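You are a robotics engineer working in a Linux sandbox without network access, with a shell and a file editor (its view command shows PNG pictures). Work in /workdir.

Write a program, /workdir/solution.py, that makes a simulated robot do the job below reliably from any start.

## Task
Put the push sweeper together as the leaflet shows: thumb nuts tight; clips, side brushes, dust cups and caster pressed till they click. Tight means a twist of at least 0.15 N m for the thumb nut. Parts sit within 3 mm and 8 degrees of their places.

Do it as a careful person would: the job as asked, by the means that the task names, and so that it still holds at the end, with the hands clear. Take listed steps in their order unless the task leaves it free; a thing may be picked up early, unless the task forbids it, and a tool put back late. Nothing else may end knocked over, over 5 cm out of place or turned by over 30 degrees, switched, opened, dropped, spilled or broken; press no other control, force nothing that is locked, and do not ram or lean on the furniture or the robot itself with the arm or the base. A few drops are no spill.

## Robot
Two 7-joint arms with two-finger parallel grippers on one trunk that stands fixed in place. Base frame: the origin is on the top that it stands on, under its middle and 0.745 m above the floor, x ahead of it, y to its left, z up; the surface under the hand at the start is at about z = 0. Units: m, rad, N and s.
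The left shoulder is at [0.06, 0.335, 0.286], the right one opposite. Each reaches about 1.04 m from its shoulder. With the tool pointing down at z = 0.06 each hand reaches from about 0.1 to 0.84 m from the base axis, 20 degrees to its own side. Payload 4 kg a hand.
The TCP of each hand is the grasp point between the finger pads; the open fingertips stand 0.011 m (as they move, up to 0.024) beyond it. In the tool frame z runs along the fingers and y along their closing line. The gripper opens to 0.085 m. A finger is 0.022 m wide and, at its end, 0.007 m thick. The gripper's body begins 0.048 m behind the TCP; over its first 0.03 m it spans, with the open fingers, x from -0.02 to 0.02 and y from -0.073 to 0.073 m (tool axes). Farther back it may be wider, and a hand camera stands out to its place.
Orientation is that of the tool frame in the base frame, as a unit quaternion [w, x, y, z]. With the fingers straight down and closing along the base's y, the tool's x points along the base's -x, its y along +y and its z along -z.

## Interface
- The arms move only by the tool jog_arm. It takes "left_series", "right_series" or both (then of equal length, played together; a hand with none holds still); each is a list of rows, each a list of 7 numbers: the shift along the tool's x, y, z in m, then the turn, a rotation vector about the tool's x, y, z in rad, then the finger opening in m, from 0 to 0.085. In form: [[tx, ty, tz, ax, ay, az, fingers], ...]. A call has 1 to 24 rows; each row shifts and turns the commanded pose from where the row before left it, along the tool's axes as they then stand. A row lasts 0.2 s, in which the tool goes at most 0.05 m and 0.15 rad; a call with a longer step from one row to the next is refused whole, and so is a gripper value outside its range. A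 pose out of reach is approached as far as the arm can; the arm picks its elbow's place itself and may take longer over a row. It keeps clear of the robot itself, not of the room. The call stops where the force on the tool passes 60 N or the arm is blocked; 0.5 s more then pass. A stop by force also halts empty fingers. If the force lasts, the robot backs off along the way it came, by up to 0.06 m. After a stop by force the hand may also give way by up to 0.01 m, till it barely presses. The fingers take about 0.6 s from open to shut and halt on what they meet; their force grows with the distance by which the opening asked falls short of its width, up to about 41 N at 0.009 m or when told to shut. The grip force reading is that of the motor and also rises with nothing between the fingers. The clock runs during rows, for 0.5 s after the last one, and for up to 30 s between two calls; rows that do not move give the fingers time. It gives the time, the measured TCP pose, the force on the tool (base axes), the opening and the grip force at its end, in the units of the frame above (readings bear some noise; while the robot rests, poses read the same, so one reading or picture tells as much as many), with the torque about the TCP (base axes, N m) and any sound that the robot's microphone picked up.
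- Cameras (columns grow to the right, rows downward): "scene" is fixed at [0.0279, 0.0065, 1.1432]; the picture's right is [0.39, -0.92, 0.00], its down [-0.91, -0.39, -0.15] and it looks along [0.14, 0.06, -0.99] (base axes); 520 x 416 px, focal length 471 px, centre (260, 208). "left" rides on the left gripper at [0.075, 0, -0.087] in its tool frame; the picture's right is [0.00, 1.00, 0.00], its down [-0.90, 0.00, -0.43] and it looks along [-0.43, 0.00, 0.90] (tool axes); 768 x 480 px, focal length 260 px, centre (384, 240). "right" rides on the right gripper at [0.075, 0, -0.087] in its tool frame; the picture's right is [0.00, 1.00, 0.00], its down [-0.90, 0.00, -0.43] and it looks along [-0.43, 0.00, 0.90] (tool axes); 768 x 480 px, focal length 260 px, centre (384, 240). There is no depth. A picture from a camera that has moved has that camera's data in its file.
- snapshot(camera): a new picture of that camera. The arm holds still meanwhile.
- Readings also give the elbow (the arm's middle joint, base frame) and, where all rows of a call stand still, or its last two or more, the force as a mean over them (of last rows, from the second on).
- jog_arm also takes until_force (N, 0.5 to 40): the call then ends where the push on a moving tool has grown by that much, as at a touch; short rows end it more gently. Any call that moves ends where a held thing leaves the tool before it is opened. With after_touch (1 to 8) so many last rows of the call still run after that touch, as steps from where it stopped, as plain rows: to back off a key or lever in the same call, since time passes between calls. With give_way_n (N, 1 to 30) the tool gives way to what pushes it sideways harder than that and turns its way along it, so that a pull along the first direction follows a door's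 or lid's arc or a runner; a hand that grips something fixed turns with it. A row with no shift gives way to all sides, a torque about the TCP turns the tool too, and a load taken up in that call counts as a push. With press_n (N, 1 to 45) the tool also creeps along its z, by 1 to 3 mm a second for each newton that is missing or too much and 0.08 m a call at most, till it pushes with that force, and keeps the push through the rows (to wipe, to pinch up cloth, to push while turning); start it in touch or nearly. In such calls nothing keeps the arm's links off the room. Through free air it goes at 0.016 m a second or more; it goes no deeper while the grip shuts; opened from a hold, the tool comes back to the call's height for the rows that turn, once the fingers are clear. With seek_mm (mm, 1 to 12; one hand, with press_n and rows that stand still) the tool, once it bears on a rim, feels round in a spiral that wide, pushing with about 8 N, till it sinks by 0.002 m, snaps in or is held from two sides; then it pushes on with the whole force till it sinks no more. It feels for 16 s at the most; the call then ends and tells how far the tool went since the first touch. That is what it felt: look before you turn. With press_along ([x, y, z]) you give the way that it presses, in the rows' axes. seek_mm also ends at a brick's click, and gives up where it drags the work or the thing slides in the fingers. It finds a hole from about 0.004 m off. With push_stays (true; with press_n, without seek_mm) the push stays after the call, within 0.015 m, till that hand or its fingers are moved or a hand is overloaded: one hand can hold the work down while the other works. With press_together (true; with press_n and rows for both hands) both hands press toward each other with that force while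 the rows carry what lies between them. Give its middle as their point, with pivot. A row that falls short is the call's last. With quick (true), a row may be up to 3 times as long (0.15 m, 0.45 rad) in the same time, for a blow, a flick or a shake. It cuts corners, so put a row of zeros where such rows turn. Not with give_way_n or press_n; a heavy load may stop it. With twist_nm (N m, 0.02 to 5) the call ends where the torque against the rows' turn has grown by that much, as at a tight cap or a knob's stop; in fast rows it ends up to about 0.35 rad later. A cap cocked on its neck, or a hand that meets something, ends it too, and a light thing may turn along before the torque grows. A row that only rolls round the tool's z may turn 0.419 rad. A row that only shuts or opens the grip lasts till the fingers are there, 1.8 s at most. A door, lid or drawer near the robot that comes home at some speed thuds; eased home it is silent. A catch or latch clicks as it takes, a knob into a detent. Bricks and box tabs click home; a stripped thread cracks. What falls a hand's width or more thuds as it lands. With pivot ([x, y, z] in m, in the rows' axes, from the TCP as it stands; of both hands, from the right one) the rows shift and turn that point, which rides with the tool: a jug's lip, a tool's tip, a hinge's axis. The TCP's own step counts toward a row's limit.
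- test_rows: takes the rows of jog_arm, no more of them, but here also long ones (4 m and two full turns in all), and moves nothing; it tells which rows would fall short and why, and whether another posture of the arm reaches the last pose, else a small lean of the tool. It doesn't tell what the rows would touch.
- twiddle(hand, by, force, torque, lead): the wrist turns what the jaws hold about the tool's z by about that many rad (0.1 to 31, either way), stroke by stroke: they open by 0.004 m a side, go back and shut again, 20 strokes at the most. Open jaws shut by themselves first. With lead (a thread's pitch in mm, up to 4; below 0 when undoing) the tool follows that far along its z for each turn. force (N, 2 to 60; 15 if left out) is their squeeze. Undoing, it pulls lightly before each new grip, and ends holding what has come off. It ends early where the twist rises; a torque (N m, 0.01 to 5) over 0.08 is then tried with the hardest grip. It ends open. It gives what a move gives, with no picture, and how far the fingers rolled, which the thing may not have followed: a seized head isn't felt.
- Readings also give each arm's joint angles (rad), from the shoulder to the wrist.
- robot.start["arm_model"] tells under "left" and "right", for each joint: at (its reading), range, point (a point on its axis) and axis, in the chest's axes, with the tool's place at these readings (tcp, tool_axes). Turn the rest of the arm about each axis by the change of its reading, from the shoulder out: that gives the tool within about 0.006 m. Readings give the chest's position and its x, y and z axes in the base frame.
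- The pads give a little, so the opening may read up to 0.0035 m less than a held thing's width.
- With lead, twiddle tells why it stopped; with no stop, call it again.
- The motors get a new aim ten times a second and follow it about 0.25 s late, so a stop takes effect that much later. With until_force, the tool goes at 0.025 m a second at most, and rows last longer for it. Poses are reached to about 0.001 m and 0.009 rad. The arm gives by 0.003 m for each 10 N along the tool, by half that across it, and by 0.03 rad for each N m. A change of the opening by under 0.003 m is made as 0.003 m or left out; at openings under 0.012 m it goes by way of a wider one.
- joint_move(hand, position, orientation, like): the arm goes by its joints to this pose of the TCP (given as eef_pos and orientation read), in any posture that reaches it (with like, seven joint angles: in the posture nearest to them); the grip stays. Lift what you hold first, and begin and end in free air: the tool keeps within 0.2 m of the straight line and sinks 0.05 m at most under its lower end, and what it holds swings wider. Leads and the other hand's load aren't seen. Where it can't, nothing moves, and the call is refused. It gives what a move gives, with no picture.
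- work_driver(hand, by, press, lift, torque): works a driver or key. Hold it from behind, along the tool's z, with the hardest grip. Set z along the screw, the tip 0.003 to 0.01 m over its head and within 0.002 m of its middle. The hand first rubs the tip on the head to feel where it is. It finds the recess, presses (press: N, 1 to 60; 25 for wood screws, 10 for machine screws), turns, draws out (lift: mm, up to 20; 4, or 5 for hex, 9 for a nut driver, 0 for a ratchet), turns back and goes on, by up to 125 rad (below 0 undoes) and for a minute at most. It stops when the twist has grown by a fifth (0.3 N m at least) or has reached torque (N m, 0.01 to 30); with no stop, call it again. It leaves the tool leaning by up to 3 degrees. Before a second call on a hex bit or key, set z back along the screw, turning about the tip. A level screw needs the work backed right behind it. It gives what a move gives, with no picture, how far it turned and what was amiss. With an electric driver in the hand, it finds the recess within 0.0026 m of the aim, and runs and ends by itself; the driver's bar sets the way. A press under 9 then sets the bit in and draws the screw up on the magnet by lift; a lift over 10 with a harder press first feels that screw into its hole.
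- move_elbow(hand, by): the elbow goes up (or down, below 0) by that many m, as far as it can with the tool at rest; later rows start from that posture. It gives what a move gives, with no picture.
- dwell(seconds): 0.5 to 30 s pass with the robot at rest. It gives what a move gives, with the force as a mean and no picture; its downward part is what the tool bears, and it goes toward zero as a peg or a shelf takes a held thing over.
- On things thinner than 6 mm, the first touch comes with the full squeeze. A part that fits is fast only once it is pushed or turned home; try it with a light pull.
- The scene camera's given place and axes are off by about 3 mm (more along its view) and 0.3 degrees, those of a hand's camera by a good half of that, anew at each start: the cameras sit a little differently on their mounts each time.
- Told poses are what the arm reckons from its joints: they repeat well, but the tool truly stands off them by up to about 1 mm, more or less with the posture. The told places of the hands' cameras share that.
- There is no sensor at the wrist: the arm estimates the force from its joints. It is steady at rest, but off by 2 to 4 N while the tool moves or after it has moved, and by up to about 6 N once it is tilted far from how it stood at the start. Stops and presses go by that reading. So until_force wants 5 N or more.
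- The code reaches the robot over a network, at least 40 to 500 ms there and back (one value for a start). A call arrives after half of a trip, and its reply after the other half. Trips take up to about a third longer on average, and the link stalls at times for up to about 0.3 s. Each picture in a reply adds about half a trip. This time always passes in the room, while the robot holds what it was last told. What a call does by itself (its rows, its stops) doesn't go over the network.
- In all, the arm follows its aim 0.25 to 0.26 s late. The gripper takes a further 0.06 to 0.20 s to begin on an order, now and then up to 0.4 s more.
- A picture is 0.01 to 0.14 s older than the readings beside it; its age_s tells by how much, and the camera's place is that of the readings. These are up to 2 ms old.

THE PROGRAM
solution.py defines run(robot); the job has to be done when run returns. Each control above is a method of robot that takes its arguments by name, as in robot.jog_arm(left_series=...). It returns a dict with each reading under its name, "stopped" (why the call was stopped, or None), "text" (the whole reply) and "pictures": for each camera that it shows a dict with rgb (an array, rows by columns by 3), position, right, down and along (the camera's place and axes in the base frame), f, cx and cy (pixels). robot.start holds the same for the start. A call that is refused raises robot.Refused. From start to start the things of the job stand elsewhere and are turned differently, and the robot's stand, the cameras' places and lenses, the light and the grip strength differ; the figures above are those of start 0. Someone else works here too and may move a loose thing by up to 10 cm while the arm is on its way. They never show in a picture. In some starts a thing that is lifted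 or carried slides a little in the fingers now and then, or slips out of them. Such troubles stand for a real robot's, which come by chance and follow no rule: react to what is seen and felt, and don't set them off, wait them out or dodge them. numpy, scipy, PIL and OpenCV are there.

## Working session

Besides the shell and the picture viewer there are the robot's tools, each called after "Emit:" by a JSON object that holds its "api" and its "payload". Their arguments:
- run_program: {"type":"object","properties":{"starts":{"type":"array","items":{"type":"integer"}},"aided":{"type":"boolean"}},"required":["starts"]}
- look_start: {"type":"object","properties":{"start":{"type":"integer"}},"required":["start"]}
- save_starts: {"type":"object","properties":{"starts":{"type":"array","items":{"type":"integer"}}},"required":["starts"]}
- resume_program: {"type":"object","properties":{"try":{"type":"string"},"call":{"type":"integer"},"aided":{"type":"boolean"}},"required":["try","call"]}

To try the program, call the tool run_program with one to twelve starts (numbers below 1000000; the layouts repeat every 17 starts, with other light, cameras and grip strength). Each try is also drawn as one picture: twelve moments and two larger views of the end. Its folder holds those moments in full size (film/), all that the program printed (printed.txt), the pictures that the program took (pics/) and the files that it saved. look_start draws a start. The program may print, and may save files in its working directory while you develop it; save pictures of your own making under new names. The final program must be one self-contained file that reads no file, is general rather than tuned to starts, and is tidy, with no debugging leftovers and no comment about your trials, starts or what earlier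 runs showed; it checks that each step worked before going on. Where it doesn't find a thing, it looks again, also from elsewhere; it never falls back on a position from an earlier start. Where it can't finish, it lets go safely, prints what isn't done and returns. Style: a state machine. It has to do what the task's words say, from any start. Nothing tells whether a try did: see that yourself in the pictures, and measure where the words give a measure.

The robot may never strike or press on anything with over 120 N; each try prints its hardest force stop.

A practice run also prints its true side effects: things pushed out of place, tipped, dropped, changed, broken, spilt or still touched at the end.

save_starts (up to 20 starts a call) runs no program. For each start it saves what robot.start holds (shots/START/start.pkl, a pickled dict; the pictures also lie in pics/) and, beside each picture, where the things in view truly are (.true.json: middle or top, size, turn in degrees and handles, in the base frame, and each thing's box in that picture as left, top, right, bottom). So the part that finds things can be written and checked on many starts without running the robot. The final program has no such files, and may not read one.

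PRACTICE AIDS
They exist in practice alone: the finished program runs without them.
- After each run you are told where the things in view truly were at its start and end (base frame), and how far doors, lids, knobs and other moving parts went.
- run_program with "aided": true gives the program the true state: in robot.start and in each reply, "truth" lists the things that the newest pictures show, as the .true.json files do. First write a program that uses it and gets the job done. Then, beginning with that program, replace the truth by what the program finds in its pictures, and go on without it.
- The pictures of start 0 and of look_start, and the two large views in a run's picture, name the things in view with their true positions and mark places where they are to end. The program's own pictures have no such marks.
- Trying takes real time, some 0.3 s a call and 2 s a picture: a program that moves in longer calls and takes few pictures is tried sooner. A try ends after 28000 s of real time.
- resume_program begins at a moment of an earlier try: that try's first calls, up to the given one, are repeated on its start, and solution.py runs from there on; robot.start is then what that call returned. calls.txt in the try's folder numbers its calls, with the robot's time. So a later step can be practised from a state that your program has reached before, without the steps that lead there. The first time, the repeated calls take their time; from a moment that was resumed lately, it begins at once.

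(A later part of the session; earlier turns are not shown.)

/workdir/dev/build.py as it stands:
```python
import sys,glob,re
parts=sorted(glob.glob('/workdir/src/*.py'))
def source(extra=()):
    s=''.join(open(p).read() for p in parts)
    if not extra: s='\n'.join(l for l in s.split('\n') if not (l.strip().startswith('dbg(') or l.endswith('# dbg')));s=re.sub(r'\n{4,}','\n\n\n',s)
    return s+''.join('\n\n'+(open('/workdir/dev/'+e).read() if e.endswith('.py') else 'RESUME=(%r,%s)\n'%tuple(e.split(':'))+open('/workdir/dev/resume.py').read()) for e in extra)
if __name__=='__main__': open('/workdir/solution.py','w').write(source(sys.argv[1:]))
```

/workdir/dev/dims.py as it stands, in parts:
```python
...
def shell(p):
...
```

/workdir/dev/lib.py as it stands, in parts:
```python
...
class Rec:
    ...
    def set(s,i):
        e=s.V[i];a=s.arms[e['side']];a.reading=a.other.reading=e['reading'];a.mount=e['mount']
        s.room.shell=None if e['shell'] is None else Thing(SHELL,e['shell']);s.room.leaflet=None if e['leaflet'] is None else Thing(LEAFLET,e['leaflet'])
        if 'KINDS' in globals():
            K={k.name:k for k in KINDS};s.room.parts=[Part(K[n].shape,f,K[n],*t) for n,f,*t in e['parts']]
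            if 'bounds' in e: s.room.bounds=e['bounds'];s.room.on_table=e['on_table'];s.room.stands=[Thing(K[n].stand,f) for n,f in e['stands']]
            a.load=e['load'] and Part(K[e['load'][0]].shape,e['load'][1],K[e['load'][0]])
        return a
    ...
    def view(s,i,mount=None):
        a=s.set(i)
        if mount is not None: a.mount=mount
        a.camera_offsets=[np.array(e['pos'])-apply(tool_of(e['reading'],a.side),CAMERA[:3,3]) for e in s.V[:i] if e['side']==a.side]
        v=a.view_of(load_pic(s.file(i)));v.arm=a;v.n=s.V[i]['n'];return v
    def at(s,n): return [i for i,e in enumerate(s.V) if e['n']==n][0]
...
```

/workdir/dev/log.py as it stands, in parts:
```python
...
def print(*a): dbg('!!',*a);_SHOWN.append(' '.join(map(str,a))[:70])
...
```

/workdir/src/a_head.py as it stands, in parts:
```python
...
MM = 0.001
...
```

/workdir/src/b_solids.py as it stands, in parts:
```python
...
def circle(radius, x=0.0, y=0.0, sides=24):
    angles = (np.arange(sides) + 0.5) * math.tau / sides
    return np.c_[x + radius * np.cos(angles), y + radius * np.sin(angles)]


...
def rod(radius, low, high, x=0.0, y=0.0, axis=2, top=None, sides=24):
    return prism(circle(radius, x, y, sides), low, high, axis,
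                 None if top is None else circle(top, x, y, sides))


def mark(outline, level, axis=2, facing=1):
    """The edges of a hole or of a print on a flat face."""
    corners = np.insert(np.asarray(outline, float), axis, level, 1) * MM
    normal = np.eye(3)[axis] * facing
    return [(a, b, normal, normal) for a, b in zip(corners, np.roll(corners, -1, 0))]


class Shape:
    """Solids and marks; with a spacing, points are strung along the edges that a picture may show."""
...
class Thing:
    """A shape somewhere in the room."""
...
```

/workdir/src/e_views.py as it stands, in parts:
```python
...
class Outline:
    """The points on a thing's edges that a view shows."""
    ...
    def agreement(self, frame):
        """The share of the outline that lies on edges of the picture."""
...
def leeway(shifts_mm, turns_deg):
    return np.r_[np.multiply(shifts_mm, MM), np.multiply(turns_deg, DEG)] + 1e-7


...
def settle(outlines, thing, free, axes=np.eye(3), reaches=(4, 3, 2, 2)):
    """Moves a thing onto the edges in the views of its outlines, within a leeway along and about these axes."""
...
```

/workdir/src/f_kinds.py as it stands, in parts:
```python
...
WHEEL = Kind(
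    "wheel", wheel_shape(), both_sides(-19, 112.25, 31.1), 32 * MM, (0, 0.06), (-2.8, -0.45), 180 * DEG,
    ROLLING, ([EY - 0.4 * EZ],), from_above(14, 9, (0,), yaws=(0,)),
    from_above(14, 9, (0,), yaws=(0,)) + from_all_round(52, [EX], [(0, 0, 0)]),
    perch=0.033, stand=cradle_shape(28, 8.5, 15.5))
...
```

View /workdir/v/a.png

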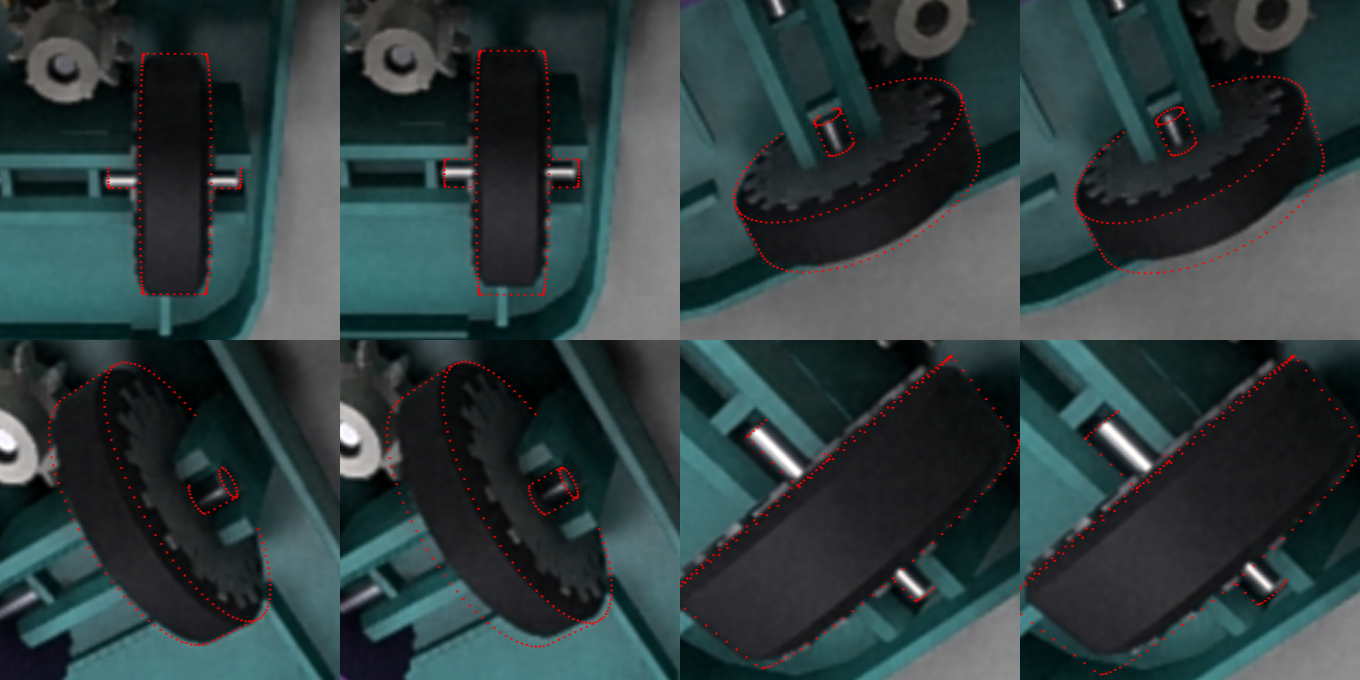

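```bash
cd /workdir; cat src/c_shapes.py; sed -n '75,163p' src/b_solids.py
```

```text
# ---------------------------------------------------------------- the sweeper's parts
# The shell's frame lies on the table under its middle, with x toward the gears.

def shell_shape():
    outer, inner = rounded(95, 137, 30, 3), rounded(92.3, 134.3, 27.3, 3)
    solids = [prism(inner, 0, 4.2), rod(8, 4.2, 30, -69), rod(4, 30, 39, -69)]
    solids += [prism([outer[i - 1], outer[i], inner[i], inner[i - 1]], 0, 20) for i in range(len(outer))]
    for s in (1, -1):
        for x, y in ((6, 90), (28.4, 76), (61.1, 86.5)):
            solids += [rod(6.2, 4.2, 11, x, s * y), rod(3, 11, 27, x, s * y)]
        solids += [rod(7, 4.2, 31.5, 61.1, s * 27), rod(3, 31.5, 45.7, 61.1, s * 27),
                   box(49.1, 73.1, s * 110.5, s * 115.5, 4.2, 31.5)]
        for y0, y1 in ((65, 104), (120.5, 128)):
            solids.append(box(-22.45, -15.55, s * y0, s * y1, 4.2, 28.1))
            for k in (1, -1):
                cheek = [(9, 4.2), (9, 37.2), (5.75, 37.2), (3.45, 34.1), (3.45, 4.2)]
                solids.append(prism([(k * x - 19, z) for x, z in cheek], s * y0, s * y1, 1))
        solids += [box(-22.45, -15.55, s * y, s * (y + 2), 28.1, 34.2) for y in (75, 94)]
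        solids += [box(7.1, 24.4, s * 46.55, s * 50.35, 4.2, 20)]
        solids += [box(x, x + 2.8, s * 39.1, s * 46.55, 4.2, 20) for x in (7.1, 21.6)]
        solids += [box(-84.8, -51.1, s * y, s * (y + 2.8), 4.2, 14) for y in (17.5, 108.6)]
        solids += [box(x, x + 2.15, s * 20, s * 100, 4.2, top) for x, top in ((-48.15, 9), (-91.8, 12))]
    return Shape(solids, [mark(rectangle(29, 45, -30, 30), 4.4)], 2.5)


def gear_shape(teeth, radius, shaft=None):
    tooth = prism([(radius - 0.5, -1), (radius + 3.8, -0.4), (radius + 3.8, 0.4), (radius - 0.5, 1)], 0, 8)
    solids = [rod(radius, 0, 8), rod(7, 8, 20)] + [tooth.turned(EZ * k * math.tau / teeth) for k in range(teeth)]
    if shaft:
        return Shape(solids + [rod(5, 20, shaft)], [], 1.5)
    return Shape(solids, [mark(circle(3.35), 20), mark(circle(3.35), 0, facing=-1)], 1.5)


def comb_shape():
    teeth = [box(-2, 2, y - 1.4, y + 1.4, 28, 37) for y in range(-42, 43, 6)]
    return Shape([box(-5, 5, -46, 46, 0, 28)] + teeth, [], 2)


def roller_shape():
    return Shape([rod(21.8, -60.5, 60.5, axis=1), rod(3, -74, -60.5, axis=1), rod(3, 60.5, 74, axis=1)], [], 2)


def wheel_shape():
    return Shape([rod(25.9, -6.6, 6.6, axis=1, sides=32)] + [rod(3, 6.6 * s, 14.2 * s, axis=1) for s in (1, -1)], [], 1.5)


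def clip_shape():
    legs = [box(x, x + 3.6, -17, 17, 0, 8.4) for x in (-13.3, 9.7)]
    return Shape([box(-13.3, 13.3, -17, 17, 8.4, 16)] + legs, [], 1.5)


def cover_shape():
    holes = [mark(circle(radius, 0, s * y), level, facing=facing) for s in (1, -1)
             for radius, y in ((3.7, 27), (5.9, 86.5)) for level, facing in ((6, 1), (0, -1))]
    return Shape([prism(rounded(23, 117, 8, 4), 0, 6)], 3 * holes, 2)


def nut_shape():
    return Shape([rod(12.6, 4, 16), rod(8, 0, 4)], [mark(circle(3.4), 16), mark(circle(3.4), 0, facing=-1)], 1.5)


def brush_shape():
    bristles = prism(rectangle(-2.2, 2.2, 5, 7), 12.9, 45.7, 0, rectangle(-6.1, 6.1, 14.4, 16.4))
    return Shape([rod(13.9, 0, 15)] + [bristles.turned(EZ * k * math.tau / 3) for k in range(3)],
                 [mark(circle(5.3), 0, facing=-1)], 1.5)


def caster_shape():
    ball = [(8.3 * math.cos(angle), 18 + 8.3 * math.sin(angle)) for angle in (0.25, 0.65, 1.05, 1.55)]
    solids = [rod(radius, low, high, top=top) for (radius, low), (top, high) in zip(ball, ball[1:])]
    return Shape([rod(11, 0, 18.7), rod(11, 18.7, 20.1, top=9.8)] + solids, 2 * [mark(circle(4.5), 0, facing=-1)], 1.5)


def cup_shape():
    arrow = [(-10.8, -3.65), (-1.3, -3.65), (-1.3, -10.7), (10.7, 0), (-1.3, 10.7), (-1.3, 3.65), (-10.8, 3.65)]
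    mouth = mark(rectangle(-40.8, 40.8, 7.5, 31.5), 20, 0)
    return Shape([box(-20, 20, -43.4, 43.4, 0, 34)], 2 * [mark(arrow, 34)] + [mouth], 2)


def cradle_shape(length, inner, outer):
    return Shape([box(-23, 23, -length, length, 0, 6)] + [box(-11, 11, s * inner, s * outer, 6, 38) for s in (1, -1)])


SHELL = shell_shape()
SHELL_BULK = Shape([prism(rounded(95, 137, 30, 3), 0, 20), box(-90, 85, -128, 128, 20, 58)])

# The leaflet's frame lies on the table under its lower edge, with x pointing away behind it.
LEAFLET_FACE = spun(-60 * DEG * EY)
LEAFLET = Shape([prism([(0, 0), (152, 265), (158, 265), (193, 0)], -213, 213, 1)])
LEAFLET_SHEET = Shape([box(6, 304, -210, 210, -1, 0)], [], 6)
LEAFLET_DRAWINGS = ([(218, y) for y in range(-160, 161, 80)] + [(133, y) for y in (-160, 0, 80, 160)]
                    + [(45, 160), (50, 40), (50, -120)])

class Shape:
    """Solids and marks; with a spacing, points are strung along the edges that a picture may show."""

    def __init__(self, solids, marks=(), spacing=None):
        self.solids = solids
        self.corners = np.vstack([s.corners for s in solids])
        self.low, self.high = self.corners.min(0), self.corners.max(0)
        self.centre = (self.low + self.high) / 2
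        self.radius = norm(self.corners - self.centre).max()
        self.normals = np.vstack([s.normals for s in solids]).astype(np.float32)
        self.offsets = np.concatenate([s.offsets for s in solids]).astype(np.float32)
        self.first_face = np.cumsum([0] + [len(s.offsets) for s in solids[:-1]])
        if spacing:
            self.string_points(marks, spacing * MM)

    def string_points(self, marks, spacing):
        lines = np.array([e for s in self.solids for e in s.edges()] + [e for m in marks for e in m])
        counts = np.maximum(1, np.round(norm(lines[:, 1] - lines[:, 0]) / spacing)).astype(int)
        share = np.concatenate([(np.arange(n) + 0.5) / n for n in counts])[:, None]
        a, b, one, other = np.moveaxis(np.repeat(lines, counts, 0), 1, 0)
        points = a + (b - a) * share
        facing = np.sum(one * other, 1)
        beyond = [self.distance(points + 0.15 * MM * way) < 0
                  for way in (one - other, other - one, one + other)]
        is_mark = facing > 0.9999
        keep = is_mark | np.where(facing > 0.9, ~beyond[2], np.sum(beyond, 0) % 2 == 0)
        self.points, self.tangents = points[keep], unit(b - a)[keep]
        self.lengths = (norm(b - a) / np.repeat(counts, counts))[keep]
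        self.one, self.other = one[keep], other[keep]
        self.sharp = (is_mark | (facing < 0.9))[keep]

    def distance(self, points, within=0.03):
        """At least how far the points are from the shape; below zero inside it."""
        result = np.maximum(self.low - points, points - self.high).max(1)
        near = np.flatnonzero(result < within)
        if len(near):
            beyond = points[near].astype(np.float32) @ self.normals.T - self.offsets
            result[near] = np.maximum(result[near], np.maximum.reduceat(beyond, self.first_face, 1).min(1))
        return result

    def hides(self, eye, points, grow=-0.05 * MM):
        """Which of the points lie behind the shape, seen from the eye (all in its own frame)."""
        rays = points - eye
        lengths = norm(rays)
        nearest = np.clip(rays @ (self.centre - eye) / lengths ** 2, 0, 1)
        near = np.flatnonzero(norm(eye + rays * nearest[:, None] - self.centre) < self.radius + 2 * abs(grow))
        gap = (self.offsets + grow - self.normals @ eye).astype(np.float32)
        result = np.zeros(len(points), bool)
        for chunk in np.array_split(near, 1 + len(near) * len(gap) // 500000) if len(near) else ():
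            rate = rays[chunk].astype(np.float32) @ self.normals.T
            rate[np.abs(rate) < 1e-9] = 1e-9
            meet = gap / rate
            enters = np.maximum.reduceat(np.where(rate < 0, meet, 0), self.first_face, 1)
            leaves = np.minimum.reduceat(np.where(rate > 0, meet, 2), self.first_face, 1)
            result[chunk] = ((enters < leaves) & (enters < 1 - 0.3 * MM / lengths[chunk, None])).any(1)
        return result

    def in_sight(self, eye):
        """The numbers of the edge points that the eye (in the shape's frame) can see."""
        to_eye = eye - self.points
        one, other = np.sum(to_eye * self.one, 1) > 0, np.sum(to_eye * self.other, 1) > 0
        chosen = np.flatnonzero((one != other) | (self.sharp & one))
        return chosen[~self.hides(eye, self.points[chosen])]


@dataclass(eq=False)
class Thing:
    """A shape somewhere in the room."""
    shape: Shape
    frame: np.ndarray

    @property
    def centre(self):
        return apply(self.frame, self.shape.centre)

    @property
    def corners(self):
        return apply(self.frame, self.shape.corners)

    def at(self, frame):
        return replace(self, frame=frame)

    def distance(self, points, within=0.03):
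        return self.shape.distance(apply(inverse(self.frame), points), within)

    def hides(self, eye, points, grow):
        back = inverse(self.frame)
        return self.shape.hides(apply(back, eye), apply(back, points), grow)
```

```bash
cd /workdir; sed -n '1,250p' src/e_views.py
```

```text
# ---------------------------------------------------------------- pictures, and fitting shapes to them

SWEEP_REACH = 30


class Viewpoint:
    """A hand camera's place, with the things that block its sight."""

    def __init__(self, frame, blockers):
        self.frame, self.blockers = frame, blockers
        self.focal, self.middle = FOCAL, PICTURE_SIZE / 2 - 0.5

    @property
    def eye(self):
        return self.frame[:3, 3]

    def project(self, points):
        local = apply(inverse(self.frame), points)
        return local[..., :2] / np.maximum(local[..., 2:], 0.01) * self.focal + self.middle

    def on_level(self, pixels, level):
        """Where the rays through these pixels meet a level plane."""
        rays = np.insert((pixels - self.middle) / self.focal, 2, 1, -1) @ self.frame[:3, :3].T
        return self.eye + rays * (level - self.eye[2]) / np.minimum(rays[..., 2:], -0.05)

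    def shows(self, points, others=(), grow=1.5 * MM):
        pixels = self.project(points)
        ahead = (points - self.eye) @ self.frame[:3, 2] > 0.02
        result = ahead & ((pixels > 3) & (pixels < PICTURE_SIZE - 4)).all(1)
        for things, margin in ((self.blockers, grow), (others, -0.1 * MM)):
            for thing in things:
                result[result] = ~thing.hides(self.eye, points[result], margin)
        return result


class View(Viewpoint):
    """A picture, with its colours taken relative to the grey of the table."""

    def __init__(self, picture, mount, blockers):
        axes = Rotation.from_matrix(np.c_[picture["right"], picture["down"], picture["along"]]).as_matrix()
        self.told = pose(picture["position"], axes)
        super().__init__(self.told @ mount, blockers)
        self.focal, self.middle = picture["f"], np.array([picture["cx"], picture["cy"]]) - 0.5
        image = cv2.GaussianBlur(picture["rgb"].astype(np.float32), (0, 0), 0.6)
        self.image = image / self.grey_of(image)
        soft = np.log(cv2.GaussianBlur(self.image, (0, 0), 1) + 0.15)
        self.tint = soft[..., [0, 2]] - soft[..., [1]]
        self.bright = np.log(cv2.GaussianBlur(self.image.mean(2), (0, 0), 0.7) + 0.02)
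        self.light = 0.4 + 0.6 * cv2.GaussianBlur(self.image.mean(2), (0, 0), 6)
        self.grain = np.median(norm(np.diff(self.image[:240], axis=1)))
        self.edge_maps = None

    @staticmethod
    def grey_of(image):
        pixels = cv2.resize(image, None, fx=0.125, fy=0.125, interpolation=cv2.INTER_AREA).reshape(-1, 3) + 1
        pixels = pixels[pixels.sum(1) > 0.5 * np.percentile(pixels.sum(1), 80)]
        grey = np.ones(3, np.float32)
        for spread in (0.35, 0.2, 0.12):
            tint = np.ptp(np.log(pixels / grey), axis=1)
            grey = np.median(pixels[tint <= max(spread, np.percentile(tint, 10))], 0)
        return grey

    def sample(self, layer, pixels):
        column, row = np.clip(np.round(pixels), 0, PICTURE_SIZE - 1).astype(int).T
        return layer[row.T, column.T]

    def strength(self, slope, light):
        """0 for a change of colour that may be grain, up to 1 for a clear edge."""
        return np.clip((slope - 1.2 * self.grain) / (0.11 * light), 0, 1)

    def edges_across(self, pixels, normals, reach):
        """Steps along each pixel's normal, and at each step: the strength of an edge there and its finer offset."""
        steps = np.arange(-reach - 1, reach + 1.01, 0.5)
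        profile = 0
        for aside in (-1, 0, 1):
            line = (pixels + aside * normals[:, ::-1] * (1, -1))[:, None] + normals[:, None] * steps[:, None]
            profile = profile + cv2.remap(self.image, line.astype(np.float32), None, cv2.INTER_LINEAR,
                                          borderMode=cv2.BORDER_REPLICATE) / 3
        slope = norm(profile[:, 2:] - profile[:, :-2])
        strength = self.strength(slope, self.sample(self.light, pixels)[:, None])[:, 1:-1]
        before, here, after = slope[:, :-2], slope[:, 1:-1], slope[:, 2:]
        finer = np.clip(0.25 * (before - after) / np.minimum(before - 2 * here + after, -1e-6), -0.5, 0.5)
        return steps[2:-2], strength * ((here > before) & (here >= after)), finer

    def nearest_edges(self, pixels, normals, reach):
        """How far along its normal each pixel has to go to an edge, and that edge's strength."""
        steps, strength, finer = self.edges_across(pixels, normals, reach)
        best = np.arange(len(pixels)), np.argmax(strength * np.exp(-1.4 * (steps / reach) ** 2), 1)
        return steps[best[1]] + finer[best], strength[best]

    def edges_facing(self):
        """Maps of the edges' strength, one for each of eight directions of their normal."""
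        if self.edge_maps is None:
            right, down = (cv2.Sobel(self.image, -1, *order, scale=1 / 8) for order in ((1, 0), (0, 1)))
            slopes = [norm(right * math.cos(a) + down * math.sin(a)) for a in np.arange(8) * math.pi / 8]
            maps = [self.strength(slopes[k] - slopes[k - 4], 2 * self.light) for k in range(8)]
            self.edge_maps = np.array([np.pad(cv2.GaussianBlur(np.float32(m), (0, 0), 0.7), SWEEP_REACH) for m in maps])
        return self.edge_maps


class Outline:
    """The points on a thing's edges that a view shows."""

    def __init__(self, view, thing, others=(), most=2500):
        self.view, shape = view, thing.shape
        facing = shape.in_sight(apply(inverse(thing.frame), view.eye))
        facing = facing[::1 + len(facing) // most]
        chosen = facing[view.shows(apply(thing.frame, shape.points[facing]), others)]
        self.share = len(chosen) / max(len(facing), 1)
        self.points, self.steps = shape.points[chosen], shape.tangents[chosen] * shape.lengths[chosen, None]

    def __len__(self):
        return len(self.points)

    def drawn(self, frame):
        """Pixels, normals and the lengths of edge (px) that they stand for."""
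        pixels = self.view.project(apply(frame, self.points))
        along = (self.view.project(apply(frame, self.points + 0.1 * self.steps)) - pixels) * 10
        return pixels, unit(along)[:, ::-1] * (1, -1), np.minimum(norm(along), 4)

    def rates(self, frame, normals, about):
        """How fast the points move along their normals (px), for shifts and for turns about a point."""
        points = apply(frame, self.points)
        local = apply(inverse(self.view.frame), points)
        pull = np.c_[normals, -np.sum(normals * local[:, :2], 1) / local[:, 2]] * self.view.focal / local[:, 2:]
        pull = pull @ self.view.frame[:3, :3].T
        return np.c_[pull, np.cross(points - about, pull)]

    def misfit(self, frame, reach, about):
        """Gaps to the picture's edges (px), their weights and their rates."""
        pixels, normals, lengths = self.drawn(frame)
        gaps, strength = self.view.nearest_edges(pixels, normals, reach)
        return gaps, strength * lengths / 3, self.rates(frame, normals, about)

    def search(self, thing, spans, axes=np.eye(3)):
        """Tries a whole grid of small shifts and turns, within spans along and about these axes."""
        if len(self) < 8:
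            return thing.frame
        basis = np.kron(np.eye(2), axes)
        pixels, normals, lengths = self.drawn(thing.frame)
        rates = self.rates(thing.frame, normals, thing.centre) @ basis
        counts = np.minimum(np.round(spans * np.sqrt(np.mean(rates ** 2, 0)) / 0.7), 10).astype(int)
        moves = np.stack(np.meshgrid(*[np.arange(-n, n + 1) / max(n, 1) for n in counts]), -1).reshape(-1, 6)
        some = slice(None, None, 1 + len(self) // 500)
        offsets = np.float32(rates[some] * spans) @ np.float32(moves.T)
        reach = int(min(np.abs(offsets).max(), 40)) + 2
        strength = np.float32(self.view.edges_across(pixels[some], normals[some], reach)[1])
        strength = cv2.GaussianBlur(strength, (9, 1), 1.8)
        steps = np.clip(np.round(2 * (offsets + reach)).astype(np.int32), 0, 4 * reach)
        scores = lengths[some] @ np.take_along_axis(strength, steps, 1) * (1 - 0.04 * np.sum(moves ** 2, 1))
        return nudged(thing.frame, basis @ (moves[scores.argmax()] * spans), thing.centre)

    def slid(self, frame, shifts):
        """Roughly how well the outline lies on edges, for each of these shifts over the picture (whole px)."""
        maps, (pixels, normals, lengths) = self.view.edges_facing(), self.drawn(frame)
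        strides = np.array([1, maps.shape[2]])
        facing = np.round(np.arctan2(normals[:, 1], normals[:, 0]) * 8 / math.pi).astype(int) % 8
        spots = (np.clip(np.round(pixels).astype(int), 0, PICTURE_SIZE - 1) + SWEEP_REACH) @ strides + facing * maps[0].size
        return np.float32(lengths / lengths.sum()) @ maps.take(spots[:, None] + np.clip(shifts, -SWEEP_REACH, SWEEP_REACH) @ strides)

    def agreement(self, frame):
        """The share of the outline that lies on edges of the picture."""
        if len(self) < 8:
            return 0.0
        pixels, normals, lengths = self.drawn(frame)
        gaps, strength = self.view.nearest_edges(pixels, normals, 2)
        return float(lengths @ (strength * np.exp(-0.5 * (gaps / 0.8) ** 2)) / lengths.sum())


def robust_step(gaps, weights, rates, stiffness, so_far, scale):
    """The step that closes the gaps, disregarding odd ones, against springs that pull back to the first guess."""
    step = np.zeros(rates.shape[1])
    for _ in range(5):
        trust = weights / (1 + ((gaps - rates @ step) / scale) ** 2) ** 2
        step = np.linalg.solve(rates.T @ (rates * trust[:, None]) + np.diag(stiffness),
                               rates.T @ (trust * gaps) - stiffness * so_far)
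    return step


def leeway(shifts_mm, turns_deg):
    return np.r_[np.multiply(shifts_mm, MM), np.multiply(turns_deg, DEG)] + 1e-7


ON_TABLE = leeway((20, 20, 0), (0, 0, 20))
UNCALIBRATED = leeway((20, 20, 4), (0.6, 0.6, 20))


def settle(outlines, thing, free, axes=np.eye(3), reaches=(4, 3, 2, 2)):
    """Moves a thing onto the edges in the views of its outlines, within a leeway along and about these axes."""
    frame, about = thing.frame, thing.centre
    basis, moved = np.kron(np.eye(2), axes), np.zeros(6)
    outlines = [outline for outline in outlines if len(outline) >= 8]
    for reach in reaches if outlines else ():
        gaps, weights, rates = map(np.concatenate, zip(*(outline.misfit(frame, reach, about) for outline in outlines)))
        moved = moved + robust_step(gaps, weights, rates @ basis, free ** -2, moved, 0.3 * reach)
        frame = nudged(thing.frame, basis @ moved, about)
    return frame


def fit(view, thing, free=ON_TABLE, axes=np.eye(3), others=()):
    """A thing's frame, fitted to the picture, and how well it agrees with it."""
    outline = Outline(view, thing, others)
    frame = settle([outline], thing, free, axes)
    return frame, outline.agreement(frame)


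def refit(view, thing, spans, free, axes=np.eye(3), others=()):
    """Like fit, for a thing that may be off by as much as the spans."""
    outline = Outline(view, thing, others)
    starts = thing, thing.at(outline.search(thing, spans, axes))
    frames = [settle([outline], start, free, axes, (3, 2, 2, 2)) for start in starts]
    return max(((frame, outline.agreement(frame)) for frame in frames), key=lambda result: result[1])


def sweep(view, thing, yaws, reach, others=(), about=None):
    """Turns a thing on the table and slides it over the picture by up to reach px; gives its best frame."""
    centre = thing.centre if about is None else np.r_[about[:2], thing.centre[2]]
    span = np.arange(-reach, reach + 1, 1 + reach // 10)
    shifts = np.stack(np.meshgrid(span, span), -1).reshape(-1, 2)
    best, best_frame, outline, outline_yaw = -1, thing.frame, None, math.inf
    for yaw in yaws:
        frame = nudged(thing.frame, np.r_[0, 0, 0, 0, 0, yaw], centre)
        if abs(yaw - outline_yaw) > 20 * DEG:
            outline, outline_yaw = Outline(view, thing.at(frame), others, 300), yaw
        if len(outline) < 8:
            continue
        scores = outline.slid(frame, shifts)
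        if scores.max() > best:
            best = scores.max()
            best_frame = shifted(frame, view.on_level(view.project(centre) + shifts[scores.argmax()], centre[2]) - centre)
    return best_frame


def calibrate(views, shell, mount):
    """Finds a camera's seat on its hand, from views of the shell that are turned differently."""
    about = shell.centre
    matrix = np.diag(np.r_[leeway((20, 20, 0.3), (0.15, 0.15, 10)), leeway((3, 3, 3), (0.4, 0.4, 0.4))] ** -2)
    vector, agreements = np.zeros(12), []
    for view in views:
        guess = sweep(view, shell, np.arange(-2, 2.1) * DEG, 9)
        frame, agreement = max((fit(view, shell.at(shifted(guess, (view.eye - about) * share)), UNCALIBRATED)
                                for share in (-0.015, 0, 0.015)), key=lambda result: result[1])
        gaps, weights, rates = Outline(view, shell.at(frame)).misfit(frame, 2, about)
        weights = weights / (1 + (gaps / 0.6) ** 2) ** 2 * (agreement > 0.35)
        gaps = gaps + rates @ np.r_[shell.at(frame).centre - about, turn_of(frame @ inverse(shell.frame))]
        about_eye, axes = rates[:, 3:] + np.cross(about - view.eye, rates[:, :3]), view.frame[:3, :3]
        rates = np.c_[rates, -rates[:, :3] @ axes, -about_eye @ axes]
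        matrix, vector = matrix + rates.T @ (rates * weights[:, None]), vector + rates.T @ (weights * gaps)
```

```bash
cd /workdir/dev; cat > t57.py <<'EOF'
from lib import *
import os
C=[]
if not os.path.exists('/tmp/wheelviews.pkl'):
  for d in sorted(glob.glob('/workdir/runs/02[13]_*')):
    r=Rec(d.split('/')[-1]);L=open(d+'/log.txt').read().split('\n');place=None
    for l in L:
        m=re.match(r'\[(\d+)\] PLAN wheel \w+ \S+ \[([^\]]*)\]',l)
        if m: place=WHEEL.places[0] if float(m[2].split()[1])>0 else WHEEL.places[1]
        m=re.match(r'\[(\d+)\] +placed wheel (\d)',l)
        if m:
            i=r.at(int(m[1]))
            for j in range(i-int(m[2])+1,i+1):
                r.set(min(j+1,len(r.V)-1));shell=r.room.shell
                v=r.view(j);v.arm=None;v.tint=v.bright=None
                C.append((v,shell.frame@place,[Thing(p.shape,p.frame) for p in r.room.fitted if p.kind is not WHEEL]+[shell]))
  pickle.dump(C,open('/tmp/wheelviews.pkl','wb'))
C=pickle.load(open('/tmp/wheelviews.pkl','rb'));print(len(C))
def model(R,a,r,b,ra,la,rm):
    S=[rod(R,-a,a,axis=1,sides=32)]+[rod(ra,b*s,la*s,axis=1) for s in(1,-1)]
    if b>a: S+=[rod(R,a*s,b*s,axis=1,top=r,sides=32) for s in(1,-1)]
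    return Shape(S,[mark(circle(rm),b*s,1,s) for s in(1,-1)]*(rm>0),1.5)
def score(p,show=False):
    sh=model(*p);A=[];Z=[]
    for v,f,o in C:
        t=Thing(sh,f);ol=Outline(v,t,o[-1:]);g=settle([ol],t,leeway((.5,.5,3),(2,2,5)),reaches=(3,2,2));A.append(ol.agreement(g));Z.append((g[2,3]-f[2,3])/MM)
    return round(np.mean(A),3),round(np.mean(Z),2),round(np.std(Z),2)
if __name__=='__main__':
  print(score((25.9,6.6,25.9,6.6,3,14.2,0)))
  for p in [(26,5,24,7,3,14.2,0),(26,5.5,24.5,7,3,14.2,0),(26,4.5,24,7,3,14.2,0),(26,5,24.5,7,3,14.2,0),(26,5,24,7,2.5,14.2,0),(26,5,24,7,3,14.2,19),(26.3,5,24,7,3,14.2,0),(25.6,5,24,7,3,14.2,0),(26,5,24,6.6,3,14.2,0),(26,6,25,7,3,14.2,0)]: print(p,score(p))
EOF
python t57.py
```

```text
43
(np.float64(0.627), np.float64(0.15), np.float64(0.5))
(26, 5, 24, 7, 3, 14.2, 0) (np.float64(0.731), np.float64(-0.28), np.float64(0.53))
(26, 5.5, 24.5, 7, 3, 14.2, 0) (np.float64(0.713), np.float64(-0.35), np.float64(0.59))
(26, 4.5, 24, 7, 3, 14.2, 0) (np.float64(0.731), np.float64(-0.2), np.float64(0.51))
(26, 5, 24.5, 7, 3, 14.2, 0) (np.float64(0.718), np.float64(-0.33), np.float64(0.57))
(26, 5, 24, 7, 2.5, 14.2, 0) (np.float64(0.743), np.float64(-0.19), np.float64(0.55))
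(26, 5, 24, 7, 3, 14.2, 19) (np.float64(0.717), np.float64(-0.29), np.float64(0.54))
(26.3, 5, 24, 7, 3, 14.2, 0) (np.float64(0.642), np.float64(-0.7), np.float64(0.58))
(25.6, 5, 24, 7, 3, 14.2, 0) (np.float64(0.709), np.float64(0.07), np.float64(0.59))
(26, 5, 24, 6.6, 3, 14.2, 0) (np.float64(0.599), np.float64(0.2), np.float64(0.69))
(26, 6, 25, 7, 3, 14.2, 0) (np.float64(0.692), np.float64(-0.34), np.float64(0.6))
```

```bash
cd /workdir/dev; cat > t58.py <<'EOF'
from t57 import *
p=[25.9,4.8,24,7,2.6,14.2,0];best=score(p)[0]
for it in range(3):
  for k,d in enumerate((0.12,0.3,0.4,0.15,0.2,0.3)):
    for s in(1,-1):
      q=list(p);q[k]=round(q[k]+s*d,2);sc=score(q)[0]
      if sc>best: best,p=sc,q;break
  print(p,score(p))
for rm in(17,18,19,20,21,22): print(rm,score(p[:6]+[rm]))
EOF
python t58.py | sed 's/np.float64//g'
```

```text
43
[26.02, 4.8, 24, 7, 2.4, 14.2, 0] ((0.746), (-0.16), (0.55))
[26.02, 4.8, 24, 7.15, 2.2, 14.2, 0] ((0.748), (-0.27), (0.52))
[26.02, 4.8, 24, 7.15, 2.0, 14.2, 0] ((0.749), (-0.31), (0.5))
17 ((0.735), (-0.32), (0.51))
18 ((0.734), (-0.32), (0.51))
19 ((0.735), (-0.32), (0.5))
20 ((0.744), (-0.31), (0.5))
21 ((0.75), (-0.31), (0.49))
22 ((0.747), (-0.29), (0.5))
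```

```bash
cd /workdir; cat src/g_finder.py
```

```text
# ---------------------------------------------------------------- finding the parts

def disc(radius):
    return cv2.getStructuringElement(cv2.MORPH_ELLIPSE, (2 * radius + 1,) * 2)


def silhouette(view, thing, solids=slice(None)):
    """A window of the picture round a thing, and the pixels in it that these of its solids cover."""
    around = view.project(thing.corners)
    low = np.clip(around.min(0) - 9, 0, PICTURE_SIZE - 1).astype(int)
    high = np.clip(around.max(0) + 11, low + 1, PICTURE_SIZE).astype(int)
    mask = np.zeros((high - low)[::-1], np.uint8)
    for solid in thing.shape.solids[solids]:
        pixels = np.clip(np.round(view.project(apply(thing.frame, solid.corners))), -9999, 9999) - low
        cv2.fillConvexPoly(mask, cv2.convexHull(np.int32(pixels)), 1)
    return np.s_[low[1]:high[1], low[0]:high[0]], mask


def paint_of(view, kind, shade):
    """The pixels that have about the colour of such a part."""
    if not kind.is_grey:
        hue = np.arctan2(view.tint[..., 1], view.tint[..., 0])
        return (norm(view.tint) > 0.19) & (np.abs(hue - math.atan2(*kind.tint[::-1])) < 16 * DEG)
    return (norm(view.tint - np.multiply(kind.tint, kind.is_dark)) <= 0.19) & (shade > kind.shade[0]) & (shade < kind.shade[1])


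def ends_match(view, caster):
    """1 if the caster's ball glints and its bore is dark, as far as they are in sight; less if not."""
    def brightness(points):
        return view.sample(view.bright, view.project(apply(caster.frame, points)))

    eye = apply(inverse(caster.frame), view.eye)
    ball = np.array([(*spot, z) for radius, z in ((6.5, 22), (4.5, 24.5), (2, 25.8)) for spot in circle(radius)]) * MM
    ball = ball[~caster.shape.hides(eye, ball, -MM)]
    bore, rim = (brightness(np.insert(circle(radius), 2, 0, 1) * MM) for radius in (2, 7.5))
    glint = np.ptp(brightness(ball)) if len(ball) > 20 else 1
    depth = np.median(rim) - bore.max() if unit(eye)[2] < -0.35 else 1
    return np.interp(glint, (0.15, 0.45), (0.75, 1)) * np.interp(depth, (0, 0.15), (0.75, 1))


def ways_to_lie(kind):
    """Each rest of a part, with the yaws that tell its looks apart."""
    for rest in [pose((0, 0, kind.perch or 0))] * bool(kind.perch) + kind.rests:
        period = kind.period if abs(rest[2, 2]) > 0.99 else math.tau
        yield rest, np.arange(0, period + 1e-3, np.clip(2.5 * MM / kind.shape.radius, 2 * DEG, period / 4 + 1e-2))


class Finder:
    """Picks the parts that lie on the table out of one view: blobs of their colour give guesses, their edges decide."""

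    def __init__(self, view, others, kinds=KINDS):
        self.view, self.others, self.kinds = view, others, kinds
        pixels = np.mgrid[2:PICTURE_SIZE[1]:4, 2:PICTURE_SIZE[0]:4].reshape(2, -1)[::-1].T
        ground = view.on_level(pixels, 0.005)
        near = norm(ground - view.eye) < min(0.75, 2.4 * view.eye[2])
        clear = (view.shows(ground, others, 3 * MM) & near).reshape(PICTURE_SIZE[::-1] // 4)
        self.clear = cv2.resize(np.uint8(clear), tuple(PICTURE_SIZE), interpolation=cv2.INTER_NEAREST) > 0
        self.free = self.clear.copy()
        coarse = np.uint8(np.clip(np.exp(view.bright[2::4, 2::4]) * 110, 1, 255))
        coarse[~clear] = (np.indices(clear.shape).sum(0) % 2 * 255)[~clear]
        table = cv2.medianBlur(coarse, 2 * int(0.02 * view.focal / view.eye[2]) + 1)
        self.shade = view.bright - np.log(np.clip(cv2.resize(table, tuple(PICTURE_SIZE)), 10, 128) / 110)
        detail = cv2.GaussianBlur(self.shade, (0, 0), 0.8) - cv2.GaussianBlur(self.shade, (0, 0), 2.5)
        self.busy = np.abs(detail) > 0.035 + 0.5 * view.grain
        self.paints = {kind: paint_of(view, kind, self.shade) for kind in KINDS}
        grey, soft = norm(view.tint) <= 0.19, cv2.GaussianBlur(view.tint, (0, 0), 1.5)
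        for kind in (NUT, WHEEL):           # darker than the shadows round about
            width = int(np.clip(1.6 * kind.shape.radius * view.focal / view.eye[2], 10, 60))
            around = cv2.morphologyEx(self.shade, cv2.MORPH_CLOSE, np.ones((2 * width + 1,) * 2, np.uint8))
            self.paints[kind] &= self.shade < np.minimum(around, 0) - 0.35
        blueness, brighter = soft[..., 1] - soft[..., 0], cv2.GaussianBlur(self.shade, (0, 0), 1.5) > 0.1
        self.paints[CUP] = (norm(view.tint) <= 0.26) & (blueness > 0.06)
        self.cores = {CUP: (blueness > 0.1, brighter), **dict.fromkeys((NUT, WHEEL), (self.shade < -0.9, self.shade < -0.6))}
        self.paints[SMALL_GEAR] = self.paints[CASTER] = grey & (
            cv2.morphologyEx(np.uint8(self.busy), cv2.MORPH_CLOSE, disc(3)) > 0)

    def guesses(self, kind):
        """The middle of each blob that has about the size of such a part, and how far from it to search (px)."""
        size = np.sort(np.ptp(np.vstack([solid.corners for solid in kind.shape.solids[kind.painted]]), axis=0))
        found = []
        for core in (*self.cores.get(kind, ()), True):
            paint = np.uint8(self.paints[kind] & self.free & core)
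            _, _, stats, middles = cv2.connectedComponentsWithStats(cv2.morphologyEx(paint, cv2.MORPH_OPEN, disc(1)))
            for area, middle in zip(stats[1:, cv2.CC_STAT_AREA], middles[1:]):
                place = self.view.on_level(middle, 0.015)
                scale = self.view.focal / ((place - self.view.eye) @ self.view.frame[:3, 2])
                reach = int(np.clip(0.3 * size[2] * scale, 6, SWEEP_REACH))
                if 0.3 * size[0] * size[2] < area / scale ** 2 < 3.5 * size[1] * size[2] and all(
                        norm(middle - other) > 0.6 * reach for _, other, _ in found):
                    found.append((area / scale ** 2, middle, reach))
        return [guess[1:] for guess in sorted(found, key=lambda guess: -guess[0])[:12]]

    def judged(self, part):
        """The part, fitted to the picture and given a score from 0 to 1."""
        view, kind = self.view, part.kind
        outline = Outline(view, part, self.others, 400)
        frame = settle([outline], part, ON_TABLE, reaches=(3, 2, 2))
        if part.shape.radius > 0.048 and len(outline) >= 8 and abs(frame[2, 1]) < 0.3:
            slid = [frame @ pose(EY * by) for by in np.arange(-0.4, 0.4, 0.0125) * part.shape.radius]
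            part = part.at(max(slid, key=outline.agreement))
            outline = Outline(view, part, self.others, 400)
            frame = settle([outline], part, ON_TABLE, reaches=(3, 2, 2))
        part = Part(kind.shape, frame, kind, seen_from=float(norm(part.centre - view.eye)))
        window, whole = silhouette(view, part)
        inside = (cv2.erode(silhouette(view, part, kind.painted)[1], disc(1)) > 0) & self.clear[window]
        ring = (cv2.dilate(whole, disc(8)) > cv2.dilate(whole, disc(4))) & self.free[window]
        if inside.sum() < 30 or ring.sum() < 30 or outline.share < 0.7:
            return part
        shade, tint = np.median(self.shade[window][inside]), np.median(view.tint[window][inside], 0)
        paint = self.paints[kind][window] & (np.abs(self.shade[window] - shade) < (0.15 if kind is CUP else math.inf))
        crowding = (self.busy[window] | paint if kind.is_grey and kind is not CUP else paint)[ring].mean()
        part.score = outline.agreement(frame) * (1 - max(0, crowding - 0.15) * (0.5 if kind.perch else 1))
        shadow = min(np.median(self.shade[window][ring]), 0)
        part.score *= np.clip(1 + 4 * min(shade - shadow - kind.shade[0], kind.shade[1] - shade), 0, 1)
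        if kind.is_grey:
            part.score *= np.clip(2 - norm(tint - kind.tint) / (0.15 if kind.is_dark else 0.07), 0, 1)
        else:
            part.score *= min(1, paint[inside].mean() / 0.75, norm(tint) / norm(np.array(kind.tint)) / 0.6)
        if kind in (ROLLER, WHEEL) and part.is_upright:
            red, blue = view.tint[window][ring].T
            on_wood = np.mean((red > 0.05) & (blue < -0.1)) > 0.08
            part.score *= 1 if on_wood == bool(part.stand) else 0.75
        part.score *= ends_match(view, part) if kind is CASTER else 1
        return part

    def best_at(self, kind, middle, reach):
        """The way in which such a part lies at this pixel, if it does."""
        best = None
        for order, (rest, yaws) in enumerate(ways_to_lie(kind)):
            part = Part(kind.shape, rest, kind)
            part.frame = shifted(rest, self.view.on_level(middle, part.centre[2]) - part.centre)
            part = max((self.judged(part.at(sweep(self.view, part, some, reach, self.others)))
                        for some in np.array_split(yaws, 2 if yaws[-1] > 5 else 1)), key=lambda p: p.score)
            part.score *= 0.96 if order and kind is not CASTER else 1
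            if best is None or part.score > best.score:
                best = part
            if (order or not kind.perch) and (best.score > 0.85 or best.score < 0.12 and kind.is_grey):
                break
        return best

    def misses(self, part):
        """Whether the part is not there, although the view shows its spot plainly."""
        view = self.view
        if part.askew or norm(part.centre - view.eye) > np.clip(part.seen_from, 0.35, 0.5):
            return False
        plain = view.shows(part.corners[::5], self.others).mean() > 0.9 and view.sample(self.clear, view.project(part.centre))
        if plain and part.is_sure:
            return refit(view, part, leeway((4, 4, 0), (0, 0, 4)), ON_TABLE, others=self.others)[1] < 0.27
        return plain and self.judged(part).score < part.kind.doubt - 0.05

    def parts(self, known=()):
        """All the parts that the view shows; those that are known are also tried where they lay."""
        known = [part for part in known if not part.askew and self.view.shows(part.centre[None], self.others)[0]]
        found, candidates = [], []

        def accept(least):
            for part in sorted(candidates, key=lambda p: -p.score):
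                window, whole = silhouette(self.view, part)
                if part.score > least and self.free[window][(whole > 0) & self.clear[window]].mean() > 0.5:
                    found.append(part)
                    self.free[window][cv2.dilate(whole, disc(3)) > 0] = False

        for kinds in ([k for k in KINDS if not k.is_grey], (COVER, CUP), (WHEEL,), (NUT, SMALL_GEAR, CASTER)):
            candidates += [self.judged(part) for part in known if part.kind in kinds]
            candidates += [self.best_at(kind, *guess) for kind in kinds if kind in self.kinds
                           for guess in self.guesses(kind)]
            accept(0.6 if kinds[0].is_grey else 0.45)
        accept(0.4)
        return found


def lattice(half, step):
    """Offsets within half a box's size."""
    return np.stack(np.meshgrid(*[np.arange(-(h // step), h // step + 0.5) * step for h in half]), -1).reshape(-1, 3)


class Locator:
    """Finds one part in several views at once, where one view can't tell how it lies."""

    UNKNOWN = 0.3

    def __init__(self, kind, views, others):
        self.kind, self.views, self.others = kind, views, others
        self.paints = [self.paint_in(view) for view in views]
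        self.chance = np.random.default_rng(0)
        body = Shape(kind.shape.solids[kind.painted])
        flesh = self.chance.uniform(body.low, body.high, (3000, 3))
        flesh = flesh[(body.distance(flesh) < -0.7 * MM)]
        self.flesh = flesh[:600][np.argsort(-norm(flesh[:600] - body.centre))[:400:5]]

    def paint_in(self, view):
        """1 where the picture has the part's colour and nothing known has it, 0 where it has another."""
        kind, lighter = self.kind, view.bright + np.where(view.bright < -0.4, 0.4, 0) * (self.kind.shade[1] > 0)
        paint = np.float32(paint_of(view, kind, lighter))
        alike = [part for part in self.others if isinstance(part, Part) and (
            part.kind is kind or part.kind.is_grey and kind.is_grey
            and min(kind.shade[1], part.kind.shade[1]) > max(kind.shade[0], part.kind.shade[0]))]
        telling = np.full(paint.shape, not (kind.is_grey and kind.shade[0] < 0 < kind.shade[1]))
        for thing in self.others:
            window, mask = silhouette(view, thing)
            telling[window] |= mask > 0
        for thing in alike:
            window, mask = silhouette(view, thing)
            telling[window] &= cv2.dilate(mask, disc(2)) == 0
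        paint[~telling] *= self.UNKNOWN
        window, mask = silhouette(view, view.blockers[0])
        paint[window][cv2.dilate(mask, disc(3)) > 0] = self.UNKNOWN
        return paint

    def votes(self, points, paints):
        return np.mean([view.sample(paint, view.project(points)) for view, paint in zip(self.views, paints)], 0)

    def outlines(self, part, most):
        return [outline for outline in (Outline(view, part, self.others, most) for view in self.views) if len(outline) >= 8]

    def slid(self, frame, offsets):
        """The frame, moved by the offset that brings its outlines nearest to edges, with a rough score."""
        part = Thing(self.kind.shape, frame)
        scores, shares = np.zeros(len(offsets)), 0.5
        for outline in self.outlines(part, 160):
            shifts = outline.view.project(part.centre + offsets) - outline.view.project(part.centre)
            scores, shares = scores + outline.share * outline.slid(frame, np.round(shifts).astype(int)), shares + outline.share
        return scores.max() / shares, shifted(frame, offsets[scores.argmax()])

    def judged(self, frame, free):
        """The part, fitted to all the views from this frame and given a score from 0 to 1."""
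        kind = self.kind
        part = Part(kind.shape, frame, kind, studied=True)
        part.frame = settle(self.outlines(part, 250), part, free, reaches=(5, 4, 3))
        if 0 < kind.period < math.pi:
            spins = spins_about(EZ, np.linspace(0, kind.period / DEG, 30 if kind is BRUSH else 5, endpoint=False))
            part.frame = max((self.slid(part.frame @ spin, np.zeros((1, 3))) for spin in spins), key=lambda s: s[0])[1]
        part.frame = settle(self.outlines(part, 400), part, free, reaches=(3, 2, 2))
        outlines, flesh = self.outlines(part, 400), apply(part.frame, self.flesh)
        shares = np.array([outline.share for outline in outlines])
        if shares.sum() > 1:
            agreements = [outline.agreement(part.frame) * (ends_match(outline.view, part) if kind is CASTER else 1)
                          for outline in outlines]
            paint = np.concatenate([view.sample(paint, view.project(flesh[view.shows(flesh, self.others)]))
                                    for view, paint in zip(self.views, self.paints)] + [[0]])
            sunk = -min([thing.distance(flesh).min() for thing in self.others] + [part.corners[:, 2].min()])
            part.score = shares @ agreements / shares.sum() * min(1, np.mean(paint > 0) / 0.75)
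            part.score *= np.interp(sunk, (1.5 * MM, 5 * MM), (1, 0.5))
            part.seen_from = min(norm(view.eye - part.centre) for view in self.views)
        return part

    def best_of(self, frames, offsets, free, count):
        trials = sorted((self.slid(frame, offsets) for frame in frames), key=lambda trial: -trial[0])[:count]
        return max((self.judged(frame, free) for _, frame in trials), key=lambda part: part.score)

    def at_rest(self, near):
        """The part in one of its rests on the table, close to a point."""
        frames = [flat_pose(0, 0, yaw) @ rest for rest, yaws in ways_to_lie(self.kind) for yaw in yaws]
        frames = [shifted(frame, (near - apply(frame, self.kind.shape.centre)) * (1, 1, 0)) for frame in frames]
        return self.best_of(frames, lattice((0.0125, 0.0125, 0), MM), leeway((5, 5, 0.7), (0.5, 0.5, 10)), 10)

    def askew(self, cells):
        """The part in any pose, where its colour shows among these points."""
        votes, found = self.votes(cells, [cv2.GaussianBlur(paint, (0, 0), 4) for paint in self.paints]), []
        while not found or len(found) < 3 and votes.max() > 0.4 and max(part.score for part in found) < 0.6:
            peak = cells[votes.argmax()]
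            votes[norm(cells - peak) < 0.025] = 0
            found.append(self.best_of(self.filling(peak), lattice((0.0045,) * 3, 1.5 * MM), leeway((5,) * 3, (15,) * 3), 20))
        part = max(found, key=lambda part: part.score)
        part.askew = True
        return part

    def filling(self, point):
        """Various frames in which the part holds this point and is covered by its colour in all the views."""
        paints, draw = [cv2.GaussianBlur(paint, (0, 0), 1.5) for paint in self.paints], self.chance
        flesh = self.flesh - self.kind.shape.centre

        def merit(axes, centres):
            points = flesh @ axes.transpose(0, 2, 1) + centres[:, None]
            return self.votes(points, paints).mean(1) + 30 * np.minimum(points[..., 2].min(1), 0)

        axes = Rotation.from_quat(draw.normal(size=(4000, 4))).as_matrix()
        centres = point - np.einsum("nij,nj->ni", axes, draw.choice(flesh, len(axes))) * draw.uniform(size=(len(axes), 1))
        merits = merit(axes, centres)
        axes, centres, merits = (array[np.argsort(-merits)[:300]] for array in (axes, centres, merits))
        for scale in np.geomspace(4 * MM, 0.7 * MM, 40):
            turns = Rotation.from_rotvec(draw.normal(0, 0.6 * scale / self.kind.shape.radius, centres.shape))
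            trial = turns.as_matrix() @ axes, centres + draw.normal(0, 0.6 * scale, centres.shape)
            new = merit(*trial)
            better = new > merits
            axes[better], centres[better], merits[better] = trial[0][better], trial[1][better], new[better]
        frames, symmetry = [], self.kind.spins[:, :3, :3]
        for k in np.argsort(-merits):
            if len(frames) < 60 and all(np.sum((f[:3, :3] @ symmetry) * axes[k], (1, 2)).max() < 2.93 for f in frames):
                frames.append(pose(centres[k] - axes[k] @ self.kind.shape.centre, axes[k]))
        return frames
```

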